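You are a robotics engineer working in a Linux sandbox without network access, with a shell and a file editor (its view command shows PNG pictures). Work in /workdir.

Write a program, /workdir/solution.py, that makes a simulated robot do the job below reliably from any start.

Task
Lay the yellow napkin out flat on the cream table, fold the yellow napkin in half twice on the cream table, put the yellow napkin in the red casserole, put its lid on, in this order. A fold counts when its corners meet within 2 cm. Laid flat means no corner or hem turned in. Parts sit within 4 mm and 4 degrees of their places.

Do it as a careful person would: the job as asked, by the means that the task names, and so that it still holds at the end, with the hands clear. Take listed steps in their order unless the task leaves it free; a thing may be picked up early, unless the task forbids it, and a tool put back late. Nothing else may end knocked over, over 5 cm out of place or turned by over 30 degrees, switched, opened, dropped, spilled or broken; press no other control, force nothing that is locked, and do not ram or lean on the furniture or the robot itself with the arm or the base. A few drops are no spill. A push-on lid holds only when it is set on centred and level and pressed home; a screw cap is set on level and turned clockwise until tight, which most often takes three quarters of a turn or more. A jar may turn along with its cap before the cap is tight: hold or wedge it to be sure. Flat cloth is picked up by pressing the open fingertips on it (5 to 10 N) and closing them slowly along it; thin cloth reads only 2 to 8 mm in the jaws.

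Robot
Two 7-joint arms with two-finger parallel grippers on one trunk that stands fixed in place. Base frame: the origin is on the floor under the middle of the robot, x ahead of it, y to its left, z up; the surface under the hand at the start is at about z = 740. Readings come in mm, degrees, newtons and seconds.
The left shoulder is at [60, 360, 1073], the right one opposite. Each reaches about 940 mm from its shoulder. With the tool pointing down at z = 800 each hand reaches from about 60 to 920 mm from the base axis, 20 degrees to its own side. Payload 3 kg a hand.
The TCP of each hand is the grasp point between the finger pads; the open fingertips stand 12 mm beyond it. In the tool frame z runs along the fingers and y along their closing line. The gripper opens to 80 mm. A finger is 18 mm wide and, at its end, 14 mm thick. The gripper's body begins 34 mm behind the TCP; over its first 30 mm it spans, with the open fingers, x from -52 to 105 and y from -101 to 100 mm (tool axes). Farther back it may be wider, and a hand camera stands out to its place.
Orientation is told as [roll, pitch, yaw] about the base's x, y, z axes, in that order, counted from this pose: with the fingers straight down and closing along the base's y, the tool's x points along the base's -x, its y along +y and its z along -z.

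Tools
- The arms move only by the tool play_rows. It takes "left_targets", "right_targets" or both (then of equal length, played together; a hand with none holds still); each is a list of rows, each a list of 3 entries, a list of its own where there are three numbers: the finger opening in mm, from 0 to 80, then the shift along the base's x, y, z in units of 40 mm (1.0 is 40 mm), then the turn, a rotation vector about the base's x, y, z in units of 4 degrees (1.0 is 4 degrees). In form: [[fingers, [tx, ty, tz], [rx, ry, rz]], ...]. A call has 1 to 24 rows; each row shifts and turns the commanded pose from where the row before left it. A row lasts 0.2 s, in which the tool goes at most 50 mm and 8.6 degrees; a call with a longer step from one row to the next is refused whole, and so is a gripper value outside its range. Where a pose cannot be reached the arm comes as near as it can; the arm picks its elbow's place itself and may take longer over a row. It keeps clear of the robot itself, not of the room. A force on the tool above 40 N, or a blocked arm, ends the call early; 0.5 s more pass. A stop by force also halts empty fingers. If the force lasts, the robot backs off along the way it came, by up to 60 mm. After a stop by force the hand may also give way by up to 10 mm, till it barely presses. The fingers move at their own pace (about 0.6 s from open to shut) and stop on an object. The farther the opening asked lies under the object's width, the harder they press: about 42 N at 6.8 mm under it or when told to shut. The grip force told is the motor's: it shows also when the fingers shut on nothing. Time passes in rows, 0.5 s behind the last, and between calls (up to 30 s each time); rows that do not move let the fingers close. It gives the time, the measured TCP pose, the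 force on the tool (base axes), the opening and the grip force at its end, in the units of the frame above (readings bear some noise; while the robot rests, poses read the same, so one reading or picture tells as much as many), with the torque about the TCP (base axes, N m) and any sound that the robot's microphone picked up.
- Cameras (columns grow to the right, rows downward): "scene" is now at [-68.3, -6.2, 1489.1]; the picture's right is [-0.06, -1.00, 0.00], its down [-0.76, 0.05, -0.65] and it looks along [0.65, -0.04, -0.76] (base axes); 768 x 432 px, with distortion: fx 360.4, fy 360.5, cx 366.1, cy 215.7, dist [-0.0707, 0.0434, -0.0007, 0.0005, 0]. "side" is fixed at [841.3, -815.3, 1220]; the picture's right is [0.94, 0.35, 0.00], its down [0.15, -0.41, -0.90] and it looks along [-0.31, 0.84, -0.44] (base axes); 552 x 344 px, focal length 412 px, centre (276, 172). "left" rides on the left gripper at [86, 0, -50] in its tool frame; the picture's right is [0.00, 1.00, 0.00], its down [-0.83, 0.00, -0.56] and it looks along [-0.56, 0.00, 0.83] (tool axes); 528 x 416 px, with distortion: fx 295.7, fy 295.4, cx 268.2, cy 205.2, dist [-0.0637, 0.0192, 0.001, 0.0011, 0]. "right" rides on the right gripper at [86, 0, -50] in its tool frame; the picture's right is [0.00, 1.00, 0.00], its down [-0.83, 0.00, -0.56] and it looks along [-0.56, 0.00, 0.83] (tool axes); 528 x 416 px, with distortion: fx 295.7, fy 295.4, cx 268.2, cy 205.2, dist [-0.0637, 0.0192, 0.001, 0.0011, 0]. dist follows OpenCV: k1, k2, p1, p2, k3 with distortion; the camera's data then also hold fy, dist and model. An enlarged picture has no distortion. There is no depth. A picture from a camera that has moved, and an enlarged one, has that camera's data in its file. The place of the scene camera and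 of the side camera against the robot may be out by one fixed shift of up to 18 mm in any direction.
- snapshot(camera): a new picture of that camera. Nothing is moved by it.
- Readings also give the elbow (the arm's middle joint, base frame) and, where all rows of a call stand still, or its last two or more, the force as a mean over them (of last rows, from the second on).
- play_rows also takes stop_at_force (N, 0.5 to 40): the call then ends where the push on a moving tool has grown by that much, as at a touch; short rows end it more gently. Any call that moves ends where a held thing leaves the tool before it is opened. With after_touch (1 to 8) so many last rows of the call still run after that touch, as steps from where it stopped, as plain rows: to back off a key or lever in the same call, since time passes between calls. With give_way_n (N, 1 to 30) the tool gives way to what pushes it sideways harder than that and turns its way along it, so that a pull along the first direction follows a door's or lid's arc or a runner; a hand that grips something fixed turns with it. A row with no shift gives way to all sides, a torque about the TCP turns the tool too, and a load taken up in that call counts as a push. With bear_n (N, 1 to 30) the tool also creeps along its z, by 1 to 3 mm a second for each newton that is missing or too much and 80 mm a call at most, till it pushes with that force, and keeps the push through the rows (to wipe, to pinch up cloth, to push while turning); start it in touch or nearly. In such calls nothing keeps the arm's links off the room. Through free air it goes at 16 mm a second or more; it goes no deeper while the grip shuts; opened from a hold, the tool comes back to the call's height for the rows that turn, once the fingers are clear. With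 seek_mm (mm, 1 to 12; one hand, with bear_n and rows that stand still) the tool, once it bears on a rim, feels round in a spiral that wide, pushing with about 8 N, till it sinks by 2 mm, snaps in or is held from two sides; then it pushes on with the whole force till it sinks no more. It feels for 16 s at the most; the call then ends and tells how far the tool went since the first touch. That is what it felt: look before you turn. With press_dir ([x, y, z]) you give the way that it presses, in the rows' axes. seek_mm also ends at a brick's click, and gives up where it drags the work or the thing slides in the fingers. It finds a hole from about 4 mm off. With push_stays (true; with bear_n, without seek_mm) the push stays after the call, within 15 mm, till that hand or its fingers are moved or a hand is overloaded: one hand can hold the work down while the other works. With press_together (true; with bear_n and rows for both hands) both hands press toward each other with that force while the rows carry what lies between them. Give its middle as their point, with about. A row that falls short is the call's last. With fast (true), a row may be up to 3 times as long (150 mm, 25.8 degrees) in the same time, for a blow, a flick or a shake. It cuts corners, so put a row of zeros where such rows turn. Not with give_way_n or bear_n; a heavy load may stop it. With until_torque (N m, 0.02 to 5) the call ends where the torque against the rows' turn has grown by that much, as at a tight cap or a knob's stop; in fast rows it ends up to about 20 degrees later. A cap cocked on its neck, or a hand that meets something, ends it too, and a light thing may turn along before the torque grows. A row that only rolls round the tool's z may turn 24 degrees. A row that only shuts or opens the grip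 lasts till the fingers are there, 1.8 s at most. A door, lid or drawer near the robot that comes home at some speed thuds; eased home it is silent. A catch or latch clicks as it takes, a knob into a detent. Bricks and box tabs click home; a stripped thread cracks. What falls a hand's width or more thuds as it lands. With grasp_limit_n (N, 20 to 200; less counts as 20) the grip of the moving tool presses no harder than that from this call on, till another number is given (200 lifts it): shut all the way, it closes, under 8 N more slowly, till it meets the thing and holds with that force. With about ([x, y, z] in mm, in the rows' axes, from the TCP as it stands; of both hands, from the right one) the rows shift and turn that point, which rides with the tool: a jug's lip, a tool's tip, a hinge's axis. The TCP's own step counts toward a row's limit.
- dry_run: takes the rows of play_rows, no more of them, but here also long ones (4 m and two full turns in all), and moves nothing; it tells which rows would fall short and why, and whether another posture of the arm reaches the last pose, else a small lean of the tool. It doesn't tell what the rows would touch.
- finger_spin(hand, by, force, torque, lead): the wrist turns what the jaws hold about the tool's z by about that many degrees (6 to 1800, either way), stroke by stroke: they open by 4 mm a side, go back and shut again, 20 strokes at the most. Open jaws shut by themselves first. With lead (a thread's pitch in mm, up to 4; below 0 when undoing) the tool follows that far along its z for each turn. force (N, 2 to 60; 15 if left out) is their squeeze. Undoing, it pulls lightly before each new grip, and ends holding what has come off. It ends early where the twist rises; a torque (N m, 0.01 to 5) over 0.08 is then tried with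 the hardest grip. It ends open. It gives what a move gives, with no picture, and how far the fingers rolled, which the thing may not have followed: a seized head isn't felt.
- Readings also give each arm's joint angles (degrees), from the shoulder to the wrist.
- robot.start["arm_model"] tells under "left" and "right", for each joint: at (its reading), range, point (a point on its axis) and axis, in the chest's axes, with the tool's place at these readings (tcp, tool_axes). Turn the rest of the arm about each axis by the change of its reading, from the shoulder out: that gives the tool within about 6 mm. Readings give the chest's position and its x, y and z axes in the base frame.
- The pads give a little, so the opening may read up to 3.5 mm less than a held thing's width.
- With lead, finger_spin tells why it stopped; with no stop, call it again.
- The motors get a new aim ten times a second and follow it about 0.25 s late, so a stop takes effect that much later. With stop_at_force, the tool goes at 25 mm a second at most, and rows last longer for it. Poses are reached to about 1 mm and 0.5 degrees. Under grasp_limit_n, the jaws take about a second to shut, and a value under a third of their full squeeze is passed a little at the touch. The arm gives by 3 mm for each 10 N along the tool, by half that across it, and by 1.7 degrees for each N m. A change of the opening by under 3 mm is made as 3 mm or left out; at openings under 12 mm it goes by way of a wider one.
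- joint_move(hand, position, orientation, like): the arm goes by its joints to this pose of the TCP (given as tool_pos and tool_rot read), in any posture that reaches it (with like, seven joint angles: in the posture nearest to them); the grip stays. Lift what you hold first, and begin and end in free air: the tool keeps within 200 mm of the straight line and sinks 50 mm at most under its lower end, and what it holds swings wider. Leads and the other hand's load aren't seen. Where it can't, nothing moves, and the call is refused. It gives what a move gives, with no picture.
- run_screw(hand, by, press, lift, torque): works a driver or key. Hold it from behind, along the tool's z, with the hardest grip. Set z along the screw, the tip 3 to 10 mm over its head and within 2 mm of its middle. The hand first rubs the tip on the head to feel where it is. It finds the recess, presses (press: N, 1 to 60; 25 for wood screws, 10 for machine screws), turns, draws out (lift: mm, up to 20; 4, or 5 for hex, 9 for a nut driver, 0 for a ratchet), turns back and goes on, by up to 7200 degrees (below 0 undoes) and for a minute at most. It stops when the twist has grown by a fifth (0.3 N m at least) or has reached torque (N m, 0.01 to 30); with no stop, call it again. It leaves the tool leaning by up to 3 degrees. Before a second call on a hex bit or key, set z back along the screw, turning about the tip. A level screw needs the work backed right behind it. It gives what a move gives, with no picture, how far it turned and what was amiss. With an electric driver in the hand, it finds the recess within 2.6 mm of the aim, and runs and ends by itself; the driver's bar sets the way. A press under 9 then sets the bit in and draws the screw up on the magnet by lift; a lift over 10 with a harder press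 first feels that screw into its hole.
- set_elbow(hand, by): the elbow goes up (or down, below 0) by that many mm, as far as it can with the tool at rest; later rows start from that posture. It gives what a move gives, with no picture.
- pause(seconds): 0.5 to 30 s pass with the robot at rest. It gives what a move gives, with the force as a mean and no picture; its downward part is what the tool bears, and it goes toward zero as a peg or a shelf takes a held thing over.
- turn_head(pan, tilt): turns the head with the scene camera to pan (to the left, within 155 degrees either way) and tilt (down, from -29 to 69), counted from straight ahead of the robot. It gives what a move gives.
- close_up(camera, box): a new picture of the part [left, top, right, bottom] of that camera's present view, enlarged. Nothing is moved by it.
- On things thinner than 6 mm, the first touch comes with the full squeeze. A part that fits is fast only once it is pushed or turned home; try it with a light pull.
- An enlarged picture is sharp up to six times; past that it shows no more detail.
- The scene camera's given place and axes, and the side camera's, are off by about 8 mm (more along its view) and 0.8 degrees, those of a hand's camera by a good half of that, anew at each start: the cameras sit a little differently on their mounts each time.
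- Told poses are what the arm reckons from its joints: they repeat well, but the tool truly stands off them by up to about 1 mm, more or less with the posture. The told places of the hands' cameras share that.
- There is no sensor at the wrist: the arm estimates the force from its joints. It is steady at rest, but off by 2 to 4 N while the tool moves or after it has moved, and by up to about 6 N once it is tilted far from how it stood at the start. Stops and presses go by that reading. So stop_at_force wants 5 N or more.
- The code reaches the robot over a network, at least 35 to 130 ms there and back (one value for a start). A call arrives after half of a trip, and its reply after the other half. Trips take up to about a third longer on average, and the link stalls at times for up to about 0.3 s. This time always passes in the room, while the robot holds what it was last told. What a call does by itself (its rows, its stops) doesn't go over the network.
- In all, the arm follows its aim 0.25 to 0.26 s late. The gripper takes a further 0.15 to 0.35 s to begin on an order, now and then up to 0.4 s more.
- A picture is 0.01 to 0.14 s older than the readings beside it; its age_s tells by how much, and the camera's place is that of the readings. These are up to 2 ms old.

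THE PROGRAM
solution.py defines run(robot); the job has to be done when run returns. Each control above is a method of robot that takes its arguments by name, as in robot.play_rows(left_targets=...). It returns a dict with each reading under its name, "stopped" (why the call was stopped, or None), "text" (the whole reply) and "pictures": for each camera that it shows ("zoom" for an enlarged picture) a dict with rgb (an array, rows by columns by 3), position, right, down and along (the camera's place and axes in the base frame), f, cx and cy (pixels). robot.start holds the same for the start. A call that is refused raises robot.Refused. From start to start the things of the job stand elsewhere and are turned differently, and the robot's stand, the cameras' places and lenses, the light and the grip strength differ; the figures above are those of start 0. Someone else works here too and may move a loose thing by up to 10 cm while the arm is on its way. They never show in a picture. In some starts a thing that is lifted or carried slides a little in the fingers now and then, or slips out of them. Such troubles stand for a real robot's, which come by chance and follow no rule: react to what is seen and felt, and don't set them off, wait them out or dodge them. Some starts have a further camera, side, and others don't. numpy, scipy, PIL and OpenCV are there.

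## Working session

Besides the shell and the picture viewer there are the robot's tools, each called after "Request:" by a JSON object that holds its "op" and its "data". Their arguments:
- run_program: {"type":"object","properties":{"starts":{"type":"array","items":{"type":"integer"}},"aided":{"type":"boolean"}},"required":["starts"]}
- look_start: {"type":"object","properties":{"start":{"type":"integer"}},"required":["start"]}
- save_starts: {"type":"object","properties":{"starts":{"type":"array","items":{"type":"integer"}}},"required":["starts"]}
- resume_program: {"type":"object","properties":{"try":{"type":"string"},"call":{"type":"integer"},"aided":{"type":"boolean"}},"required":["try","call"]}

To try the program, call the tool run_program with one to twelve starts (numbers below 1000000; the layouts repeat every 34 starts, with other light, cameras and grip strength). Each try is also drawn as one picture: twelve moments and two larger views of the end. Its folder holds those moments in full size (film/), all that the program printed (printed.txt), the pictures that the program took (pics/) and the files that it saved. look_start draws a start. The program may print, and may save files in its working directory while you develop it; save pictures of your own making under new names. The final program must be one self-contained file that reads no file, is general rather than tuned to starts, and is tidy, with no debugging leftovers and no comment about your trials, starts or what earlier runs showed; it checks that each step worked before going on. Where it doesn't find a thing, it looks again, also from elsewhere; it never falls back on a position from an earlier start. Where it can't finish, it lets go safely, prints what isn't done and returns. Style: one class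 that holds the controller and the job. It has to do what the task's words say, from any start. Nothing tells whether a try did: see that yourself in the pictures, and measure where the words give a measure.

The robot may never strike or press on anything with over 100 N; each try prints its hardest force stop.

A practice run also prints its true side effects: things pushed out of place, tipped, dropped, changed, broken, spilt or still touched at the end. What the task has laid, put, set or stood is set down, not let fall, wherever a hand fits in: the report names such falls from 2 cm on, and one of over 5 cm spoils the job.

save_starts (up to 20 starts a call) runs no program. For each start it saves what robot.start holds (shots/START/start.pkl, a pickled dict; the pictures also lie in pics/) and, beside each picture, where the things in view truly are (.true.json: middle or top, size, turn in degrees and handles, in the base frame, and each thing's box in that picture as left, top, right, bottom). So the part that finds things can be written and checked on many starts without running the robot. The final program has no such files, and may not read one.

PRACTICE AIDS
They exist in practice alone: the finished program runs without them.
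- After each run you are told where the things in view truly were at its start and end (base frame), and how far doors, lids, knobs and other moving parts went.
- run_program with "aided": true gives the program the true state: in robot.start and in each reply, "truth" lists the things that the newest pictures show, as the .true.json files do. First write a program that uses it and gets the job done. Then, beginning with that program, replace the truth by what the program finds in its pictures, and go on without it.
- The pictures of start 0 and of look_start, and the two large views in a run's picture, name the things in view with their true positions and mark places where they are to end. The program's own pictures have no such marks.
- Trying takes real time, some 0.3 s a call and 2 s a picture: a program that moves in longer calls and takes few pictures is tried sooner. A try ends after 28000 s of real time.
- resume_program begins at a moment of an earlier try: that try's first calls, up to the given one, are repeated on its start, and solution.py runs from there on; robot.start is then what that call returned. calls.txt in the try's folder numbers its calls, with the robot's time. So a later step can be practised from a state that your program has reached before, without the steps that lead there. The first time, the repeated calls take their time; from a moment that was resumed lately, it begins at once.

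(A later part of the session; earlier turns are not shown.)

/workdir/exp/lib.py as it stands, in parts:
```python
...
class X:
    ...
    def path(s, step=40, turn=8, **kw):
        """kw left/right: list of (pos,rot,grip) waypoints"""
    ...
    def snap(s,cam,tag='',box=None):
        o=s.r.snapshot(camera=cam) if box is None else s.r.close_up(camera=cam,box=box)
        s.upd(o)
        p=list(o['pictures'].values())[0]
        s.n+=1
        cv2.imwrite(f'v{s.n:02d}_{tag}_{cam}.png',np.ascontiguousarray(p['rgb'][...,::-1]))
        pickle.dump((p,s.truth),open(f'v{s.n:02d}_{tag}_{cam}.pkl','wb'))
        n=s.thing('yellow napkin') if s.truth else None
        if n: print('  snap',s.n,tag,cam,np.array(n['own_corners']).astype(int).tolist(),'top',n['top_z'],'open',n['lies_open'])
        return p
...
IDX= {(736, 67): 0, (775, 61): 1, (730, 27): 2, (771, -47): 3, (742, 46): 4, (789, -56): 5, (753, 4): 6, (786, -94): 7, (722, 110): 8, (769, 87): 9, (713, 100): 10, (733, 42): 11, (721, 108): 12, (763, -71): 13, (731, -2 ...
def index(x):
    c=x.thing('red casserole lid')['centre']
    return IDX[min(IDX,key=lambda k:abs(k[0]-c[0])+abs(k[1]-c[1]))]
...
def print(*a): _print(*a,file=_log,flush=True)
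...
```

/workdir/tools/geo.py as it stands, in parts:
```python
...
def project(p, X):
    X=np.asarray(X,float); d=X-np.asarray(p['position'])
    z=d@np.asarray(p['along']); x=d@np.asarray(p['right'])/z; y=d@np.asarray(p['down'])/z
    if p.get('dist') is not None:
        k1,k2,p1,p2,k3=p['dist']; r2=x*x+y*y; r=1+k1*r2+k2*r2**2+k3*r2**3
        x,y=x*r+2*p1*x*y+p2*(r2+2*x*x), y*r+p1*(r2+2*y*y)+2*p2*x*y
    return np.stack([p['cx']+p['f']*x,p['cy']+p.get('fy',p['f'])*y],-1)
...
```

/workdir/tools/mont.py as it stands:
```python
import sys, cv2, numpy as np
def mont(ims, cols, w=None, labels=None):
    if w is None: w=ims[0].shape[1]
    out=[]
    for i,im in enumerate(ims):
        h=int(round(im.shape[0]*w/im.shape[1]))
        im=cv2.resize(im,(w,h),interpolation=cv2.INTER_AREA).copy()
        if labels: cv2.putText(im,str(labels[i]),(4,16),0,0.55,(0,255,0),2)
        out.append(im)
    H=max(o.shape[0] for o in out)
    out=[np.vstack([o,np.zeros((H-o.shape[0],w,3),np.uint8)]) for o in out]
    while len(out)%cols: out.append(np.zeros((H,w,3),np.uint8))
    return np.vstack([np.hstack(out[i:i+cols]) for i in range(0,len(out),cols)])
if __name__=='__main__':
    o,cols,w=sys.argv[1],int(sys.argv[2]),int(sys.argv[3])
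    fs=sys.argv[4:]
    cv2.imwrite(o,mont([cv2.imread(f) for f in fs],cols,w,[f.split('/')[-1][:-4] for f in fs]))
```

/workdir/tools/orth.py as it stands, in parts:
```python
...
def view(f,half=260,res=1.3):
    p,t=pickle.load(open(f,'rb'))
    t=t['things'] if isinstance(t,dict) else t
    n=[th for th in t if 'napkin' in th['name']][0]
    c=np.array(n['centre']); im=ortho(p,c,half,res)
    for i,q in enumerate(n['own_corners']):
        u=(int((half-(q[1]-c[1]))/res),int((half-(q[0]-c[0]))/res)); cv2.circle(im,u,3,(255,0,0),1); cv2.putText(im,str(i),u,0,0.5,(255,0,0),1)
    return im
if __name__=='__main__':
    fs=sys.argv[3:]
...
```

View /workdir/view/m0.png

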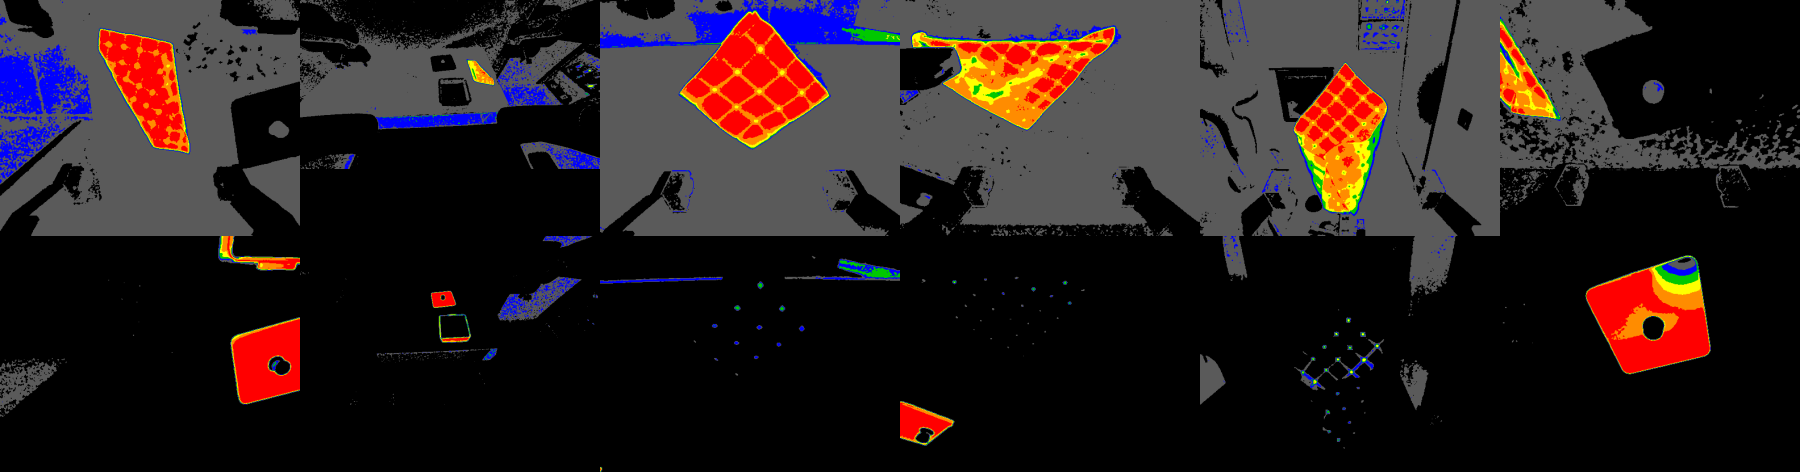

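```bash
mkdir -p /workdir/src; cd /workdir; cat > src/a_head.py <<'EOF'
"""Lay the napkin flat, fold it twice, put it in the casserole and put the lid on."""
import cv2
import numpy as np
from scipy.ndimage import binary_fill_holes, gaussian_filter1d
from scipy.optimize import least_squares
from scipy.spatial.transform import Rotation

# The things, in mm.
TABLE_Z = 740.0
CLOTH_Z = TABLE_Z + 2
NAPKIN = 290.0
STRIPE_PITCH = NAPKIN / 7
RIM_Z = TABLE_Z + 70
RIM_HALF = 108.0
LID_HALF = 111.0
LID_PLATE = 15.0
LID_GRIP = 32.0
LID_SINK = 9.0
KNOB = 38.0

# The robot, in mm.
HANDS = ("left", "right")
SHOULDER = {"left": np.array([60.0, 360.0, 1073.0]), "right": np.array([60.0, -360.0, 1073.0])}
PARK = {"left": np.array([450.0, 500.0, 1060.0]), "right": np.array([430.0, -480.0, 1060.0])}
CAMERA_OFFSET = np.array([-86.0, 0.0, 50.0])
CLEAR_VIEW_LEAN = 26.0
FINGERTIP = 12.0
UP = np.array([0.0, 0.0, 1.0])


# ---------------------------------------------------------------- geometry

def at(point, z):
    return np.array([point[0], point[1], z], float)


def heading(degrees):
    return np.array([np.cos(np.radians(degrees)), np.sin(np.radians(degrees)), 0.0])


def bearing(vector):
    return float(np.degrees(np.arctan2(vector[1], vector[0])))


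def span(a, b):
    """Distance between two points as seen from above."""
    return float(np.hypot(a[0] - b[0], a[1] - b[1]))


def wrap(degrees, period=360.0, middle=0.0):
    return (degrees - middle + period / 2) % period - period / 2 + middle


def turned(yaw=0.0, tilt=0.0):
    """Fingers down and turned by yaw; a positive tilt then leans the wrist forward."""
    return Rotation.from_euler("zy", [yaw, tilt], degrees=True)


def fingers(rotation):
    return rotation.apply(-UP)


def stretch(hand, point, rotation):
    """Distance from the shoulder to the wrist joint, at most 720 mm."""
    axis = fingers(rotation)
    arm = SHOULDER[hand] - (np.asarray(point, float) - 207 * axis)
    along = arm @ axis
    return float(np.hypot(np.linalg.norm(arm - along * axis) - 88, along))


def within_reach(hand, point, rotation):
    """The rotation, with the wrist leaned toward the shoulder as far as the reach calls for."""
    axis = heading(bearing(np.asarray(point, float) - SHOULDER[hand]) - 90)
    for lean in range(46):
        leaned = Rotation.from_rotvec(lean * axis, degrees=True) * rotation
        if stretch(hand, point, leaned) < 700:
            break
    return leaned


# ---------------------------------------------------------------- pictures

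def remounted(view, mount):
    """The view with its camera shifted (mm) and turned (degrees) in its own axes."""
    axes = np.array([view["right"], view["down"], view["along"]], float)
    turn = Rotation.from_rotvec(mount[3:], degrees=True).as_matrix()
    return dict(view, eye=np.array(view["position"], float) + mount[:3] @ axes, axes=turn.T @ axes)


def lens(view):
    matrix = np.array([[view["f"], 0, view["cx"]], [0, view.get("fy", view["f"]), view["cy"]], [0, 0, 1]], float)
    return matrix, np.array(view.get("dist", np.zeros(5)), float)


def project(view, points):
    local = (np.asarray(points, float) - view["eye"]) @ view["axes"].T
    pixels, _ = cv2.projectPoints(local.reshape(-1, 3), np.zeros(3), np.zeros(3), *lens(view))
    return pixels.reshape(local.shape[:-1] + (2,))


def rays(view, pixels):
    flat = cv2.undistortPoints(np.asarray(pixels, float).reshape(-1, 1, 2), *lens(view))[:, 0]
    return np.c_[flat, np.ones(len(flat))] @ view["axes"]


def on_plane(view, pixels, z):
    """Where the pixels' rays meet the level plane at height z."""
    ray = rays(view, pixels)
    return view["eye"] + ray * (z - view["eye"][2]) / np.minimum(ray[:, 2:], -1e-3)


def sample(view, channel, points):
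    """The channel's values at a grid of points in space; NaN outside the picture."""
    pixels = project(view, points).astype(np.float32)
    return cv2.remap(view[channel], pixels[..., 0], pixels[..., 1], cv2.INTER_LINEAR,
                     borderMode=cv2.BORDER_CONSTANT, borderValue=np.nan)


def with_colours(picture):
    """The picture with its brightness and its shares of yellow and red, which shadows hardly change."""
    red, green, blue = cv2.split(cv2.GaussianBlur(picture["rgb"].astype(np.float32), (0, 0), 0.7))
    light = red + green + blue + 20
    return dict(picture, light=light, yellow=(green - blue) / light, red=(red - 2 * green + blue) / light)


def blobs(mask, least):
    """The mask's connected parts of at least that many pixels, the largest first."""
    count, labels, stats, _ = cv2.connectedComponentsWithStats(mask.astype(np.uint8))
    order = sorted(range(1, count), key=lambda i: -stats[i, cv2.CC_STAT_AREA])
    return [labels == i for i in order if stats[i, cv2.CC_STAT_AREA] >= least]


def border(mask):
    contours, _ = cv2.findContours(mask.astype(np.uint8), cv2.RETR_EXTERNAL, cv2.CHAIN_APPROX_NONE)
    return max(contours, key=len)[:, 0].astype(float)


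def box_around(points):
    """Middle, the two side lengths and the first side's bearing of the smallest level box."""
    middle, sides, angle = cv2.minAreaRect(np.ascontiguousarray(points[:, :2], np.float32))
    return at(middle, points[:, 2].mean()), np.array(sides), angle


def square_sides(middle, yaw, half, along, across):
    """Points along the four sides of a level square, each with a row of points across its side."""
    grid = [middle + along[:, None, None] * heading(yaw + 90 * k + 90)
            + (half + across)[None, :, None] * heading(yaw + 90 * k) for k in range(4)]
    return np.concatenate(grid)


def off_square(points, middle, yaw, half):
    """How far outside the level square's nearest side each point lies."""
    local = (points - middle) @ np.array([heading(yaw), heading(yaw + 90)]).T
    return np.abs(local).max(axis=1) - half


# ---------------------------------------------------------------- casserole, lid and table

def red_squares(view, z):
    """Middle, yaw and open share of every red square of the casserole's size, were it at height z."""
    found = []
    mask = cv2.morphologyEx((view["red"] > 0.14).astype(np.uint8), cv2.MORPH_CLOSE, np.ones((3, 3)))
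    for part in blobs(mask, 150):
        hull = cv2.convexHull(border(part).astype(np.int32))
        middle, sides, angle = box_around(on_plane(view, hull[:, 0], z))
        if sides.min() > 170 and sides.max() < 330:
            found.append((middle, wrap(angle, 90), 1 - part.sum() / cv2.contourArea(hull)))
    return found


def rim_pixels(view, middle, yaw, reach):
    """Pixels on the middle line of the casserole's narrow red rim, sought near the given square."""
    across = np.arange(-reach, reach + 0.1, 0.5)
    grid = square_sides(middle, yaw, RIM_HALF, np.arange(-84.0, 85.0, 3.0), across)
    profile = np.nan_to_num(sample(view, "red", grid), nan=1.0)
    peak = profile.max(axis=1, keepdims=True)
    band = np.maximum(profile - 0.5 * peak, 0)
    good = (peak[:, 0] > 0.12) & (band[:, [0, -1]].max(axis=1) == 0) & ((band > 0).sum(axis=1) < 18)
    if good.sum() < 60:
        return None
    weight = band[good] / band[good].sum(axis=1, keepdims=True)
    return project(view, (grid[good] * weight[..., None]).sum(axis=1))


def fit_rim(sightings, middle, yaw, free_mount):
    """The rim's middle and yaw that fit the (view, pixels) pairs, the camera's mount and the misfit."""
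    def misfit(guess):
        mount = guess[3:] if free_mount else None
        errors = [off_square(on_plane(remounted(view, mount) if free_mount else view, pixels, RIM_Z),
                             at(guess, RIM_Z), guess[2], RIM_HALF) for view, pixels in sightings]
        return np.concatenate(errors + [guess[3:6] / 4.0, guess[6:] / 0.4])

    start = np.r_[middle[:2], yaw, np.zeros(6 if free_mount else 0)]
    fit = least_squares(misfit, least_squares(misfit, start).x, loss="soft_l1", f_scale=0.5)
    return at(fit.x, RIM_Z), fit.x[2], fit.x[3:], float(np.percentile(np.abs(fit.fun), 80))
EOF
cat > tools/t_cal.py <<'EOF'
import sys,glob,pickle,time; sys.path.insert(0,'/workdir/src')
exec(open('/workdir/src/a_head.py').read())
np.set_printoptions(precision=1,suppress=True,linewidth=200)
def load(f,mount=np.zeros(6)):
    p,t=pickle.load(open(f,'rb')); t=t['things'] if isinstance(t,dict) else t
    return remounted(with_colours(p),mount),{x['name']:x for x in t}
def calib(d,h):
    S=[]
    for f in sorted(glob.glob(f'{d}/*_c?_{h}.pkl')):
        v,t=load(f); C=np.array(t['red casserole']['centre'])
        sq=[s for s in red_squares(v,RIM_Z) if s[2]>.5]
        m,y,_=min(sq,key=lambda s:span(s[0],C)) if sq else (at(C,810),0,0)
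        px=rim_pixels(v,m,0,22); m,y,_,e=fit_rim([(v,px)],m,0,False); px=rim_pixels(v,m,y,12)
        S.append((v,px))
    m,y,mount,e=fit_rim(S,m,y,True)
    return m-C,y,mount,e,[len(s[1]) for s in S]
if __name__=='__main__':
  for d in sorted(glob.glob('/workdir/runs/070_*')):
    v,t=load(glob.glob(d+'/*_s_scene.pkl')[0]); print(d[-7:],[(s[0][:2].round(),round(s[1]),round(s[2],2)) for s in red_squares(v,785)],t['red casserole']['centre'],t['red casserole lid']['centre'])
    for h in HANDS:
        t0=time.time(); r=calib(d,h); print('   ',h,r[0][:2],round(r[1],2),r[2][:3],np.round(r[2][3:]*100)/100*10,round(r[3],2),r[4],round(time.time()-t0,1))
EOF
python3 tools/t_cal.py
```

```text
Traceback (most recent call last):
  File "/workdir/tools/t_cal.py", line 19, in <module>
    v,t=load(glob.glob(d+'/*_s_scene.pkl')[0]); print(d[-7:],[(s[0][:2].round(),round(s[1]),round(s[2],2)) for s in red_squares(v,785)],t['red casserole']['centre'],t['red casserole lid']['centre'])
                                                                                                                                        ~^^^^^^^^^^^^^^^^^
KeyError: 'red casserole'
```

```bash
cd /workdir; python3 - <<'EOF'
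import pickle,glob
for f in sorted(glob.glob('runs/070_start35/v*.pkl')):
    p,t=pickle.load(open(f,'rb')); t=t['things'] if isinstance(t,dict) else t
    print(f[-18:],[x['name'] for x in t])
EOF
python3 tools/mont.py view/m0.png 4 400 runs/070_*/v01*.png
```

```text
35/v01_s_scene.pkl ['yellow napkin', 'cream table', 'hot box', 'red casserole lid']
35/v02_c0_left.pkl ['yellow napkin', 'cream table', 'hot box', 'red casserole lid', 'red casserole']
35/v03_c1_left.pkl ['yellow napkin', 'cream table', 'hot box', 'red casserole lid', 'red casserole']
35/v04_c2_left.pkl ['yellow napkin', 'cream table', 'hot box', 'red casserole lid', 'red casserole']
5/v05_lid_left.pkl ['yellow napkin', 'cream table', 'hot box', 'red casserole lid', 'red casserole']
5/v06_c0_right.pkl ['yellow napkin', 'cream table', 'hot box', 'red casserole lid', 'red casserole']
5/v07_c1_right.pkl ['yellow napkin', 'cream table', 'hot box', 'red casserole lid', 'red casserole']
5/v08_c2_right.pkl ['yellow napkin', 'cream table', 'hot box', 'red casserole lid', 'red casserole']
/v09_nap_right.pkl ['yellow napkin', 'cream table', 'hot box', 'red casserole lid']
/v10_cor_right.pkl ['yellow napkin', 'cream table', 'hot box', 'red casserole lid', 'red casserole']
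```

View /workdir/view/m0.png

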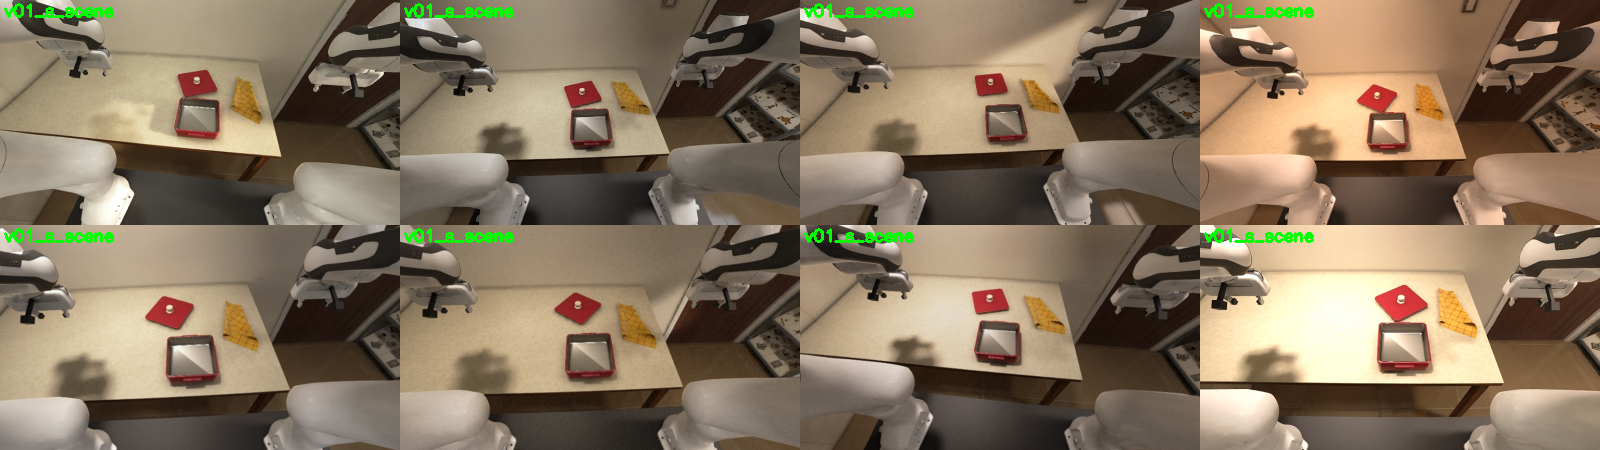

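```bash
cd /workdir; python3 - <<'EOF'
s=open('src/a_head.py').read()
a=s.index('def red_squares'); b=s.index('def rim_pixels')
s=s[:a]+'''def holes_in_red(view, z, smallest, largest):
    """Middle and yaw of every patch that red surrounds and that has such a size, were it at height z."""
    red = cv2.dilate((view["red"] > 0.09).astype(np.uint8), np.ones((2, 2))) > 0
    found = []
    for hole in blobs(binary_fill_holes(red) & ~red, 12):
        ring = cv2.dilate(hole.astype(np.uint8), np.ones((9, 9))) > 0
        middle, sides, angle = box_around(on_plane(view, border(hole), z))
        if sides.min() > smallest and sides.max() < largest and np.percentile(view["red"][ring & red], 80) > 0.2:
            found.append((middle, wrap(angle, 90)))
    return found


def openings(view):
    return holes_in_red(view, RIM_Z, 165, 240)


def knobs(view, z):
    return holes_in_red(view, z + LID_GRIP, 22, 100)


'''+s[b:]
open('src/a_head.py','w').write(s)
t=open('tools/t_cal.py').read()
t=t.replace("t['red casserole']['centre']","t['hot box']['top']").replace("sq=[s for s in red_squares(v,RIM_Z) if s[2]>.5]","sq=openings(v)").replace("m,y,_=min(sq,key=lambda s:span(s[0],C)) if sq else (at(C,810),0,0)","m,y=sq[0] if sq else (at(C,810),0)")
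t=t.replace("[(s[0][:2].round(),round(s[1]),round(s[2],2)) for s in red_squares(v,785)]","[(s[0][:2].round(),round(s[1])) for s in openings(v)],[s[0][:2].round() for s in knobs(v,740)]")
open('tools/t_cal.py','w').write(t)
EOF
python3 tools/t_cal.py
```

```text
start35 [] [array([778.,  58.])] [465.0, 30.0, 748.0] [775.0, 61.0, 763.0]
    left [-1.2  0.2] 0.37 [-1.5  1.3 -4.5] [ 1.4 -3.5  0.5] 0.32 [151, 178, 154] 0.1
    right [ 0.7 -0.5] -0.16 [  0.6   0.6 -13.3] [-6.8  1.1 -0.2] 0.32 [105, 179, 121] 0.1
start36 [] [array([711.,  30.])] [415.0, -20.0, 748.0] [730.0, 27.0, 763.0]
    left [-0.6 -0.1] 0.16 [-2.2  2.7 -7.3] [-5.9 -3.8 -6.3] 0.38 [141, 179, 146] 0.1
    right [-0.5 -0.3] 0.3 [ 0.4  2.4 -7.6] [ 0.3  2.6 -1.3] 0.4 [155, 178, 150] 0.1
start39 [] [array([775., -52.])] [415.0, -120.0, 748.0] [789.0, -56.0, 763.0]
    left [0.6 0.2] -0.72 [ 2.5 -1.1 -1.2] [ 1.  -1.6  9.4] 0.34 [157, 178, 157] 0.1
    right [-0.  -0.3] -0.45 [-1.4  1.9 -5.3] [-3.1 -4.1  2.7] 0.39 [147, 178, 147] 0.1
start42 [(array([400.,   9.]), -1)] [array([697.,  83.])] [415.0, 30.0, 748.0] [723.0, 109.0, 763.0]
    left [-1.4 -0.4] 0.14 [-1.2 -2.9 -9.3] [-3.6 -0.6  0.6] 0.38 [154, 179, 157] 0.1
    right [-0.4 -0.4] 0.16 [-0.5  4.4 -0.1] [ 0.9 -3.5 -4.5] 0.3 [149, 178, 149] 0.1
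start43 [] [array([758.,  76.])] [415.0, -20.0, 748.0] [769.0, 88.0, 763.0]
    left [-0.6 -0.1] -1.58 [ 8.3  4.6 -2.2] [-2.7 -6.6 19.3] 0.39 [147, 178, 144] 0.1
    right [-0.4  0.3] 0.45 [-0.8 -0.2 -6.2] [-1.8 -1.2 -3.7] 0.33 [150, 178, 150] 0.1
start49 [] [array([791.,  44.])] [415.0, -20.0, 748.0] [795.0, 36.0, 763.0]
    left [-0.2 -0.5] -0.67 [ 0.9 -2.3  0.6] [-0.8 -2.7  8.7] 0.36 [155, 178, 159] 0.1
    right [ 0.1 -0.3] 0.21 [ 2.4 -5.5 -0.4] [-1.5  3.2 -4.8] 0.35 [160, 178, 160] 0.1
start56 [] [array([812., 106.])] [465.0, 30.0, 748.0] [819.0, 113.0, 763.0]
    left [-1.   0.3] 0.53 [ 1.   2.5 -3.6] [-2.8 -1.3 -9.7] 0.39 [147, 178, 150] 0.1
    right [-1.   0.7] -0.03 [  1.    2.4 -12. ] [ 3.4 -0.5  0.2] 0.63 [161, 179, 122] 0.1
start61 [] [array([766., -45.])] [465.0, -70.0, 748.0] [784.0, -72.0, 763.0]
    left [0.  0.6] 0.1 [ 0.6  2.8 10. ] [-7.8  0.1 -0.3] 0.47 [143, 176, 151] 0.1
    right [-0.1 -0.1] 0.08 [ 0.7 -0.8  3.3] [ 3.1  1.8 -5. ] 0.35 [156, 178, 156] 0.1
```

```bash
cd /workdir; python3 - <<'EOF'
import sys; sys.path.insert(0,'tools')
from t_cal import *
from mont import mont
ims=[]
for d in sorted(glob.glob('runs/070_*')):
    v,t=load(glob.glob(d+'/*_s_scene.pkl')[0]); u=project(v,np.array([t['hot box']['top']]))[0].astype(int)
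    lv=np.digitize(v['red'],[.03,.06,.09,.14,.2,.3]); pal=np.array([[0,0,0],[90,90,90],[255,0,0],[0,200,0],[0,255,255],[0,140,255],[0,0,255]],np.uint8)
    ims.append(cv2.resize(pal[lv][u[1]-110:u[1]+50,u[0]-80:u[0]+80],None,fx=2,fy=2,interpolation=cv2.INTER_NEAREST))
cv2.imwrite('view/m0.png',mont(ims,8,200))
EOF
```

```text
(no output)
```

View /workdir/view/m0.png

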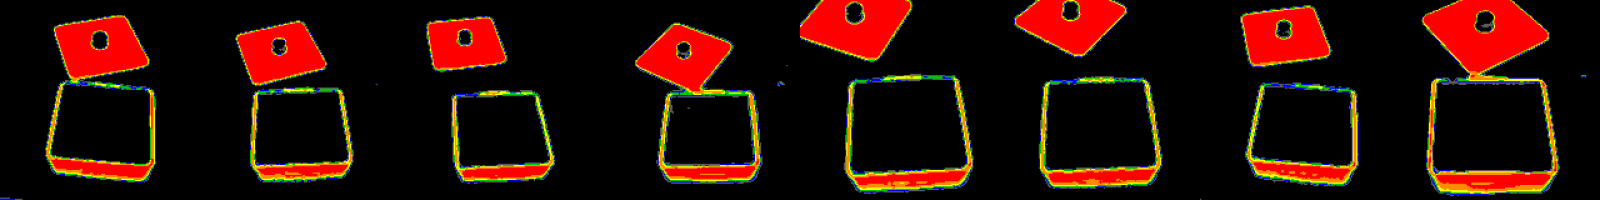

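```bash
cd /workdir; python3 - <<'EOF'
s=open('src/a_head.py').read()
a=s.index('def holes_in_red'); b=s.index('def rim_pixels')
s=s[:a]+'''def seek_square(view, z, hollow):
    """Middle and yaw of a red square at height z, a rim if hollow and else a plate; None if there is none."""
    grid = level_grid(np.arange(100, 1150, 4.0), np.arange(-900, 1300, 4.0), z)
    red = np.clip(np.nan_to_num(sample(view, "red", grid)) / 0.25, 0, 1)
    window = level_grid(*[np.arange(-192, 193, 4.0)] * 2, 0)
    best = (0.3 if hollow else 0.55, None)
    for yaw in range(-42, 48, 6):
        out = off_square(window, np.zeros(3), yaw, RIM_HALF)
        plus, minus = (abs(out) < 5, out < -15) if hollow else ((out > -40) & (out < -4), (out > 10) & (out < 25))
        score = cv2.filter2D(red, -1, plus / plus.sum() - minus / minus.sum(), borderType=cv2.BORDER_CONSTANT)
        if score.max() > best[0]:
            best = (score.max(), (grid.reshape(-1, 3)[score.argmax()], float(yaw)))
    return best[1]


'''+s[b:]
s=s.replace('''    local = (np.asarray(points, float) - view["eye"]) @ view["axes"].T
    pixels, _ = cv2.projectPoints(local.reshape(-1, 3), np.zeros(3), np.zeros(3), *lens(view))
    return pixels.reshape(local.shape[:-1] + (2,))
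''','''    matrix, (k1, k2, p1, p2, k3) = lens(view)
    local = (np.asarray(points, float) - view["eye"]) @ view["axes"].T
    x, y = (np.clip(local[..., i] / np.maximum(local[..., 2], 1e-3), -3, 3) for i in (0, 1))
    r2 = x * x + y * y
    radial = 1 + r2 * (k1 + r2 * (k2 + r2 * k3))
    x, y = x * radial + 2 * p1 * x * y + p2 * (r2 + 2 * x * x), y * radial + p1 * (r2 + 2 * y * y) + 2 * p2 * x * y
    return np.stack([x, y, np.ones_like(x)], axis=-1) @ matrix[:2].T
''')
s=s.replace('''def square_sides(''','''def level_grid(xs, ys, z):
    return np.stack(np.broadcast_arrays(xs[:, None], ys[None, :], z), axis=-1)


def square_sides(''').replace("return np.abs(local).max(axis=1) - half","return np.abs(local).max(axis=-1) - half")
s+='''

def lid_edge_pixels(view, middle, turn, reach):
    """Pixels on the lid's outline, sought near the square with that middle and rotation."""
    across = np.arange(-reach, reach + 0.1, 0.5)
    flat = square_sides(np.zeros(3), 0, LID_HALF, np.arange(-88.0, 89.0, 3.0), across)
    grid = middle + flat @ turn.as_matrix().T
    profile = sample(view, "red", grid)
    inner, outer = profile[:, :6].mean(axis=1), profile[:, -6:].mean(axis=1)
    good = np.nan_to_num(inner - outer) > 0.08
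    good &= np.nan_to_num(outer, nan=1.0) < 0.06
    if good.sum() < 70:
        return None
    share = (profile[good] > ((inner + outer)[good] / 2)[:, None]).mean(axis=1)
    return project(view, grid[good, 0] + (grid[good, -1] - grid[good, 0]) * share[:, None])


def fit_lid(view, middle, yaw):
    """The middle of the lid's plate and its rotation, or None where the outline does not fit."""
    def pose(guess):
        return guess[:3], Rotation.from_rotvec(np.r_[guess[4:], 0], degrees=True) * turned(guess[3])

    def misfit(guess, ray):
        place, turn = pose(guess)
        normal = turn.apply(UP)
        hits = view["eye"] + ray * ((place - view["eye"]) @ normal / (ray @ normal))[:, None]
        return np.r_[off_square(turn.inv().apply(hits - place), np.zeros(3), 0, LID_HALF), guess[4:] / 3]

    guess = np.r_[middle, yaw, 0, 0]
    for reach in (30, 14, 7):
        pixels = lid_edge_pixels(view, *pose(guess), reach)
        if pixels is None:
            return None
        fit = least_squares(misfit, guess, args=(rays(view, pixels),), loss="soft_l1", f_scale=0.7)
        guess = fit.x
    return pose(guess) if np.percentile(np.abs(fit.fun), 70) < 1.5 else None


def table_edge(view, y):
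    """The x of the table's near edge around that y: the strongest long step from dark to bright."""
    xs = np.arange(100, 600, 0.5)
    light = sample(view, "light", level_grid(xs, np.arange(y - 160, y + 160, 4.0), TABLE_Z))
    step = np.median(np.nan_to_num(gaussian_filter1d(light, 3, axis=0, order=1)), axis=1)
    return float(xs[step.argmax()]) if step.max() > 0.012 * np.nanpercentile(light, 90) else None


# ---------------------------------------------------------------- the napkin

def napkin_mask(view, zoom=1):
    """The largest yellow patch, with its stripes and sheen filled in; None if there is none."""
    yellow = cv2.resize(view["yellow"], None, fx=zoom, fy=zoom, interpolation=cv2.INTER_LINEAR)
    mask = yellow > np.clip(np.median(yellow[yellow < 0.17]) + 0.085, 0.15, 0.19)
    mask = cv2.morphologyEx(mask.astype(np.uint8), cv2.MORPH_CLOSE, np.ones((2 * zoom + 1,) * 2))
    for part in blobs(mask, 150 * zoom ** 2):
        if np.percentile(yellow[part], 80) > 0.2:
            return binary_fill_holes(part)
    return None


def napkin_outline(view, z=CLOTH_Z):
    """The napkin's outline, anticlockwise in steps of 1 mm, and whether the picture shows all of it."""
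    mask = napkin_mask(view, 2)
    if mask is None:
        return None, False
    pixels = border(mask)
    whole = pixels.min() > 2 and (pixels.max(axis=0) < np.array(mask.shape[::-1]) - 3).all()
    points = gaussian_filter1d(on_plane(view, (pixels - 0.5) / 2, z), 1.5, axis=0, mode="wrap")
    if cv2.contourArea(points[:, :2].astype(np.float32), oriented=True) < 0:
        points = points[::-1]
    closed = np.r_[points, points[:1]]
    run = np.r_[0, np.cumsum(np.linalg.norm(np.diff(closed, axis=0), axis=1))]
    return np.stack([np.interp(np.arange(run[-1]), run, column) for column in closed.T], axis=1), bool(whole)


def area(outline):
    return cv2.contourArea(outline[:, :2].astype(np.float32))


def line_through(points):
    """A point on the best line through the points, and its direction from the first toward the last."""
    middle = points.mean(axis=0)
    direction = np.linalg.svd(points - middle, full_matrices=False)[2][0]
    return middle, direction * np.sign(direction @ (points[-1] - points[0]))


def stripes(offsets):
    """The napkin's stripe pattern at these distances from a hem."""
    return np.exp(-0.5 * ((offsets % STRIPE_PITCH - STRIPE_PITCH / 2) / 4.5) ** 2)


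def outline_corners(view, outline):
    """The outline's corners. "hem" runs on anticlockwise and "side" runs back; "real" is near 1 at
    one of the napkin's own corners lying flat, and low where a fold or a tuck makes the corner."""
    count = len(outline)
    ahead, behind = np.roll(outline, -25, axis=0) - outline, outline - np.roll(outline, 25, axis=0)
    bend = np.degrees(np.arctan2(np.cross(behind, ahead)[:, 2], (behind * ahead).sum(axis=1)))
    offsets = np.arange(6.0, 52.0)
    pattern = stripes(offsets)[:, None] + stripes(offsets)[None, :]
    corners = []
    for i in np.flatnonzero((bend > 45) & (bend == maximum_filter1d(bend, 41, mode="wrap"))):
        (on_hem, hem), (on_side, side) = (line_through(outline[(i + way * np.arange(8, 48)) % count])
                                          for way in (1, -1))
        opening = np.degrees(np.arccos(hem @ side))
        if not 25 < opening < 150:
            continue
        point = on_hem + hem * np.cross(on_side - on_hem, side)[2] / np.cross(hem, side)[2]
        patch = np.nan_to_num(sample(view, "red", point + offsets[:, None, None] * hem + offsets[None, :, None] * side))
        match = np.corrcoef(patch.ravel() + 1e-9 * pattern.ravel(), pattern.ravel())[0, 1] if patch.any() else 0.0
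        blunt = np.linalg.norm(outline - point, axis=1).min()
        real = match - max(0, abs(opening - 90) - 12) / 40 - max(0, blunt - 4) / 15
        corners.append({"point": point, "hem": hem, "side": side, "real": float(real)})
    return corners
'''
s=s.replace("import binary_fill_holes, gaussian_filter1d","import binary_fill_holes, gaussian_filter1d, maximum_filter1d")
open('src/a_head.py','w').write(s)
t=open('tools/t_cal.py').read()
t=t[:t.index("if __name__")].replace("sq=openings(v)","sq=[seek_square(v,RIM_Z,True)]")+'''
if __name__=='__main__':
  for d in sorted(glob.glob('/workdir/runs/070_*')):
    v,t=load(glob.glob(d+'/*_s_scene.pkl')[0]); t0=time.time(); a=seek_square(v,RIM_Z,True); b=seek_square(v,755,False); L=t['red casserole lid']
    print(d[-7:],(a[0]-t['hot box']['top'])[:2],a[1],(b[0]-L['centre'])[:2],wrap(b[1]-L['yaw'],90),round(time.time()-t0,2),end=' | ')
    m=calib(d,'left')[2]; v,t=load(d+'/v05_lid_left.pkl',m); b=seek_square(v,755,False); p,R=fit_lid(v,*b); e=R.as_euler('zyx',degrees=True)
    print('lid',p-at(L['centre'],755),round(wrap(e[0]-L['yaw'],90),1),e[1:],end=' | ')
    v,t=load(d+'/v03_c1_left.pkl',m); print('edge',table_edge(v,v['eye'][1])-t['hot box']['top'][0]+160)
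    m=calib(d,'right')[2]
    for f in ('v09_nap_right','v10_cor_right'):
        v,t=load(f'{d}/{f}.pkl',m); o,w=napkin_outline(v); oc=np.array(t['yellow napkin']['own_corners']); cs=sorted(outline_corners(v,o),key=lambda c:-c['real'])
        print('     ',w,[(round(c['real'],2),int(np.argmin(np.linalg.norm(oc-c['point'],axis=1))),min([(c['point']-q)[:2].round() for q in oc],key=np.linalg.norm).tolist()) for c in cs[:4]])
'''
open('tools/t_cal.py','w').write(t)
EOF
python3 tools/t_cal.py
```

```text
start35 [-1. -2.] 0.0 [ 5. -1.] 3.0 0.21 | lid [-2.   0.1  0.8] -0.1 [ 0.2 -0.2] | edge -8.0
      True [(0.21, 1, [-1.0, -3.0]), (-0.13, 3, [8.0, 3.0]), (-0.39, 0, [-17.0, 85.0]), (-0.9, 3, [-49.0, -83.0])]
      False [(0.2, 1, [-1.0, -1.0]), (0.18, 0, [94.0, -76.0]), (-0.37, 2, [-1.0, 30.0])]
start36 [-7.  0.] 0.0 [-14.   5.] 1.0 0.19 | lid [-1.2  0.5  1.9] -0.1 [ 0.1 -0.5] | edge 62.5
      True [(0.23, 1, [-0.0, -4.0]), (0.11, 3, [2.0, 4.0]), (-0.42, 0, [-43.0, 73.0]), (-0.81, 3, [-26.0, -95.0])]
      False [(0.26, 0, [-32.0, 92.0]), (0.2, 1, [0.0, -2.0]), (-0.05, 0, [113.0, -49.0]), (-0.98, 2, [-5.0, 19.0])]
start39 [-15.   8.] 0.0 [-13.   8.] -1.0 0.19 | lid [0.5 0.5 0.2] -0.6 [-0.7  0.1] | edge -6.0
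      True [(0.21, 1, [-1.0, -1.0]), (-0.11, 3, [5.0, 2.0]), (-0.3, 0, [-29.0, 77.0]), (-0.88, 3, [-29.0, -93.0])]
      False [(0.21, 0, [-22.0, 88.0]), (0.19, 1, [-0.0, -1.0]), (-0.0, 2, [32.0, -123.0]), (-0.6, 2, [-14.0, 18.0])]
start42 [-15. -18.] 0.0 [-23. -25.] 1.0 0.19 | lid [-2.   0.7  1.7] 0.4 [ 0.4 -1.2] | edge 61.5
      True [(0.21, 1, [-1.0, -3.0]), (-0.13, 3, [3.0, 3.0]), (-0.39, 0, [-24.0, 82.0]), (-0.77, 3, [-44.0, -89.0])]
      False [(0.18, 1, [-0.0, -1.0]), (-0.32, 0, [88.0, -72.0]), (-0.38, 0, [-5.0, 103.0]), (-0.93, 2, [-4.0, 26.0])]
start43 [-11.  -8.] 0.0 [ -9. -12.] 3.0 0.18 | lid [-1.7 -1.   1.4] -1.9 [-0. -1.] | edge 60.5
      True [(0.17, 1, [-0.0, -3.0]), (-0.27, 3, [6.0, 4.0]), (-0.32, 0, [-15.0, 84.0]), (-0.82, 3, [-48.0, -79.0])]
      False [(0.17, 1, [-1.0, -1.0]), (0.09, 0, [88.0, -77.0]), (-0.95, 2, [-5.0, 35.0])]
start49 [-7.  4.] 0.0 [1. 8.] 1.0 0.19 | lid [ 0.2 -1.   1. ] -0.8 [ 0.2 -0.5] | edge -6.5
      True [(0.19, 1, [1.0, -2.0]), (-0.02, 3, [5.0, 5.0]), (-0.35, 0, [-29.0, 80.0]), (-0.87, 3, [-34.0, -87.0])]
      False [(0.16, 0, [-15.0, 97.0]), (0.15, 1, [0.0, -1.0]), (-0.5, 0, [89.0, -68.0]), (-0.86, 2, [-17.0, 25.0])]
start56 [-5. -6.] 0.0 [-3. -9.] 1.0 0.19 | lid [-1.4  0.4  1.2] 0.6 [ 0.2 -0.1] | edge 61.0
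      True [(0.21, 1, [-2.0, 0.0]), (0.1, 3, [3.0, 5.0]), (-0.45, 0, [-61.0, 71.0])]
      False [(0.18, 1, [-1.0, 0.0]), (-0.01, 0, [-52.0, 92.0]), (-0.26, 0, [116.0, -27.0]), (-0.92, 2, [25.0, 25.0])]
start61 [-17.  22.] 0.0 [-16.  28.] 2.0 0.19 | lid [0.7 0.5 0.6] 0.0 [-0.1 -0. ] | edge -5.5
      True [(0.24, 1, [-0.0, -2.0]), (0.1, 3, [4.0, 4.0]), (-0.29, 0, [-18.0, 77.0])]
      False [(0.17, 1, [-0.0, -1.0]), (-0.0, 0, [86.0, -76.0]), (-0.16, 0, [-9.0, 90.0]), (-1.09, 2, [-26.0, 20.0])]
```

```bash
cd /workdir; python3 - <<'EOF'
import sys; sys.path.insert(0,'tools')
from t_cal import *
from mont import mont
P=[]
for f in sorted(glob.glob('runs/062_*/v04_flat_left.pkl'))+sorted(glob.glob('runs/062_*/v02_tri_left.pkl')):
    v,t=load(f); o,w=napkin_outline(v); oc=np.array(t['yellow napkin']['own_corners'])
    for c in outline_corners(v,o):
        if np.linalg.norm(oc-c['point'],axis=1).min()<14:
            g=np.arange(-5,150.); P.append(np.nan_to_num(sample(v,'red',c['point']+g[:,None,None]*c['hem']+g[None,:,None]*c['side'])))
M=np.median(P,0); pr=M[:,15:60].mean(1); print(len(P)); print(np.round(pr[:120]*100).astype(int))
E=[]
for f in sorted(glob.glob('runs/06[3-9]_*/v*_sq_left.pkl')+glob.glob('runs/058_*/v*_sq_left.pkl')):
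    v,t=load(f); E.append(table_edge(v,v['eye'][1])-t['cream table']['top'][0]+392.5)
print(np.array(E))
EOF
```

```text
69
[ -3  -3  -3  -4  -5  -6  -8  -9 -10 -10 -10 -10 -10 -10 -10 -10 -10 -10 -10 -10 -10 -10 -10 -10  -9  -9  -8  -7  -6  -6  -6  -6  -7  -7  -7  -8  -9  -9 -10 -10 -11 -11 -11 -11 -11 -11 -11 -11 -11
 -11 -11 -11 -11 -11 -11 -11 -11 -11 -11 -11 -11 -10 -10 -10  -9  -8  -8  -7  -6  -6  -6  -6  -6  -6  -7  -8  -9  -9 -10 -10 -10 -11 -11 -11 -11 -11 -11 -11 -11 -11 -11 -11 -11 -11 -11 -11 -11 -11
 -11 -11 -10 -10 -10 -10  -9  -9  -8  -8  -8  -7  -7  -7  -7  -8  -8  -9  -9 -10 -10 -10]Traceback (most recent call last):
  File "<stdin>", line 13, in <module>
TypeError: unsupported operand type(s) for -: 'NoneType' and 'float'
```

```bash
cd /workdir; sed -i 's|^STRIPE_PITCH = .*|STRIPE_PITCH = 40.0|; s|np.exp(-0.5 \* ((offsets % STRIPE_PITCH - STRIPE_PITCH / 2) / 4.5) \*\* 2)|np.exp(-0.5 * (wrap(offsets - NAPKIN / 2, STRIPE_PITCH) / 4) ** 2)|' src/a_head.py; python3 tools/t_cal.py | grep True; python3 - <<'EOF'
import sys; sys.path.insert(0,'tools')
from t_cal import *
E=[]
for f in sorted(glob.glob('runs/06[3-9]_*/v*_sq_left.pkl')+glob.glob('runs/058_*/v*_sq_left.pkl')+glob.glob('runs/063_*/v*_strip_left.pkl')):
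    v,t=load(f); e=table_edge(v,v['eye'][1]); E.append(e-t['cream table']['top'][0]+392.5 if e else np.nan)
print(np.array(E))
v,t=load('runs/070_start35/v03_c1_left.pkl',calib('runs/070_start35','left')[2])
xs=np.arange(285,315,1.0); print(xs); print(np.nanmedian(sample(v,'light',level_grid(xs,np.arange(-150,200,4.),740)),axis=1).round())
for f in sorted(glob.glob('runs/062_*/v04_flat_left.pkl'))+sorted(glob.glob('runs/054_*/v*_flat_left.pkl'))+sorted(glob.glob('runs/052_*/v*_flat_left.pkl')):
    v,t=load(f); o,w=napkin_outline(v); cs=outline_corners(v,o); n=t['yellow napkin']
    print(f[5:16],int(w),n['lies_open'],round(area(o)/290**2,2),[round(c['real'],2) for c in cs],[round(span(cs[i]['point'],cs[i-1]['point'])) for i in range(len(cs))],[int(q[2]-741) for q in n['own_corners']],n['top_z'])
EOF
```

```text
      True [(0.53, 1, [-1.0, -3.0]), (0.23, 3, [8.0, 3.0]), (-0.42, 0, [-17.0, 85.0]), (-0.62, 3, [-49.0, -83.0])]
      True [(0.56, 1, [-0.0, -4.0]), (0.53, 3, [2.0, 4.0]), (-0.4, 0, [-43.0, 73.0]), (-0.56, 3, [-26.0, -95.0])]
      True [(0.58, 1, [-1.0, -1.0]), (0.19, 3, [5.0, 2.0]), (-0.37, 0, [-29.0, 77.0]), (-0.62, 3, [-29.0, -93.0])]
      True [(0.57, 1, [-1.0, -3.0]), (0.15, 3, [3.0, 3.0]), (-0.41, 0, [-24.0, 82.0]), (-0.55, 3, [-44.0, -89.0])]
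      True [(0.56, 1, [-0.0, -3.0]), (0.02, 3, [6.0, 4.0]), (-0.36, 0, [-15.0, 84.0]), (-0.52, 3, [-48.0, -79.0])]
      True [(0.56, 1, [1.0, -2.0]), (0.37, 3, [5.0, 5.0]), (-0.36, 0, [-29.0, 80.0]), (-0.6, 3, [-34.0, -87.0])]
      True [(0.59, 1, [-2.0, 0.0]), (0.52, 3, [3.0, 5.0]), (-0.3, 0, [-61.0, 71.0])]
      True [(0.58, 1, [-0.0, -2.0]), (0.46, 3, [4.0, 4.0]), (-0.31, 0, [-18.0, 77.0])]
[ nan  nan  nan  nan  nan  nan  nan  nan  nan  nan  nan  nan  nan  nan  nan  nan  nan  nan  nan -1.   nan -5.  -4.5 -9. ]
[285. 286. 287. 288. 289. 290. 291. 292. 293. 294. 295. 296. 297. 298. 299. 300. 301. 302. 303. 304. 305. 306. 307. 308. 309. 310. 311. 312. 313. 314.]
[184. 184. 185. 184. 184. 183. 183. 184. 183. 183. 205. 211. 267. 414. 527. 578. 592. 590. 589. 588. 587. 587. 586. 584. 584. 585. 584. 582. 580. 579.]
062_start1/ 1 0.98 0.96 [0.48, 0.6, 0.84, 0.69] [283, 280, 290, 290] [0, 0, 0, 5] 747.0
062_start13 1 1.0 1.03 [0.37, 0.46, 0.56, 0.49] [294, 288, 296, 301] [0, 0, 0, 0] 748.0
062_start15 1 0.97 0.92 [0.4, 0.45, -0.03, 0.79] [291, 280, 281, 259] [0, 0, 0, 11] 756.0
062_start2/ 1 0.98 1.0 [0.38, 0.42, 0.8, 0.58] [288, 286, 293, 296] [0, 0, 0, 0] 746.0
062_start22 1 0.99 0.99 [0.22, 0.4, 0.6, 0.84] [291, 287, 291, 285] [0, 0, 0, 15] 756.0
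062_start27 1 1.0 0.97 [0.48, 0.59, 0.81, 0.48] [284, 284, 292, 292] [0, 0, 0, 0] 746.0
062_start3/ 1 1.0 1.0 [0.37, 0.48, 0.48, 0.56] [292, 286, 293, 294] [0, 0, 0, 0] 748.0
062_start5/ 1 0.99 0.97 [0.42, 0.45, 0.84, 0.62] [285, 280, 289, 295] [0, 0, 0, 0] 745.0
062_start6/ 1 0.98 1.0 [0.36, 0.38, 0.79, 0.58] [289, 285, 295, 303] [0, 0, 0, 0] 745.0
062_start7/ 1 0.98 1.01 [0.26, 0.62, 0.63, 0.64] [294, 294, 298, 293] [0, 0, 0, 8] 749.0
062_start8/ 1 0.98 1.01 [0.38, 0.43, 0.51, 0.57] [291, 286, 293, 294] [0, 0, 0, 0] 749.0
062_start9/ 1 0.99 0.94 [0.5, -0.88, 0.73, 0.57] [282, 265, 274, 290] [1, 0, 0, 0] 751.0
054_start0/ 1 0.7 0.7 [0.22, 0.73, 0.61, 0.17, -0.25, -0.38] [301, 223, 293, 59, 18, 128] [0, 1, 4, 0] 763.0
054_start19 0 0.9 0.89 [0.55, 0.3, 0.66, 0.61] [299, 290, 291, 245] [0, 0, 1, 0] 765.0
054_start2/ 1 0.77 0.77 [0.61, 0.48, -1.14, 0.75, 0.27] [292, 288, 70, 213, 188] [0, 0, 0, 0] 759.0
054_start4/ 1 0.66 0.63 [0.47, 0.43, 0.43, 0.23, 0.83, -1.38] [309, 229, 47, 8, 211, 170] [0, 1, 2, 0] 765.0
054_start6/ 1 0.72 0.72 [0.16, 0.61, 0.88, 0.86] [293, 215, 286, 212] [0, 1, 1, 0] 769.0
054_start9/ 1 0.73 0.68 [0.58, 0.91, 0.82, -0.99] [299, 216, 277, 204] [0, 1, 0, 0] 774.0
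052_start0/ 0 0.81 0.74 [0.03, 0.42, 0.64, 0.87] [295, 219, 290, 218] [0, 0, 1, 0] 763.0
052_start19 1 0.8 0.78 [-1.59, 0.34, 0.76, -0.81] [322, 217, 287, 256] [0, 1, 0, 0] 757.0
052_start2/ 1 0.76 0.76 [0.46, 0.51, 0.72, 0.84] [291, 212, 289, 234] [0, 1, 0, 0] 763.0
052_start4/ 1 0.78 0.75 [0.58, 0.68, 0.76, 0.81] [286, 213, 286, 235] [0, 0, 0, 0] 763.0
052_start6/ 1 0.76 0.75 [0.63, 0.61, 0.78, 0.76] [290, 210, 288, 233] [0, 0, 0, 0] 764.0
052_start9/ 1 0.8 0.76 [0.72, 0.69, 0.83, -0.84] [293, 215, 275, 254] [0, 1, 2, 0] 763.0
```

```bash
cd /workdir; python3 - <<'EOF'
import pickle,glob,re,numpy as np,collections
src=open('exp/lib.py').read(); IDX=eval(re.search(r'IDX= (\{.*\})',src).group(1)); S={v:k for k,v in IDX.items()}
res=collections.defaultdict(list); seen=collections.Counter()
for d in sorted(glob.glob('runs/0*_start*')):
    s=int(d.split('start')[1]); fs=sorted(glob.glob(d+'/v*.pkl'))
    if not fs or d[5:8] in ('063','070'): continue
    seen[s]+=1
    for f in fs[:4]+fs[-1:]:
        try: p,t=pickle.load(open(f,'rb'))
        except Exception: continue
        if not t: continue
        t=t['things'] if isinstance(t,dict) else t; L=[x for x in t if x['name']=='red casserole lid']
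        if L and np.hypot(*(np.array(L[0]['centre'][:2])-S[s%34]))>8:
            res[s].append((d[5:8],f.split('/')[-1][:9],[int(a) for a in np.array(L[0]['centre'][:2])-S[s%34]])); break
print(dict(seen))
for s in res: print(s,S[s%34],res[s][:6])
EOF
```

```text
{0: 18, 1: 9, 2: 19, 10: 1, 11: 1, 3: 7, 4: 22, 5: 7, 6: 13, 7: 2, 8: 2, 9: 32, 16: 2, 17: 14, 19: 4, 13: 1, 15: 1, 22: 2, 27: 1}
9 (769, 87) [('019', 'v09_in_le', [83, -53])]
```

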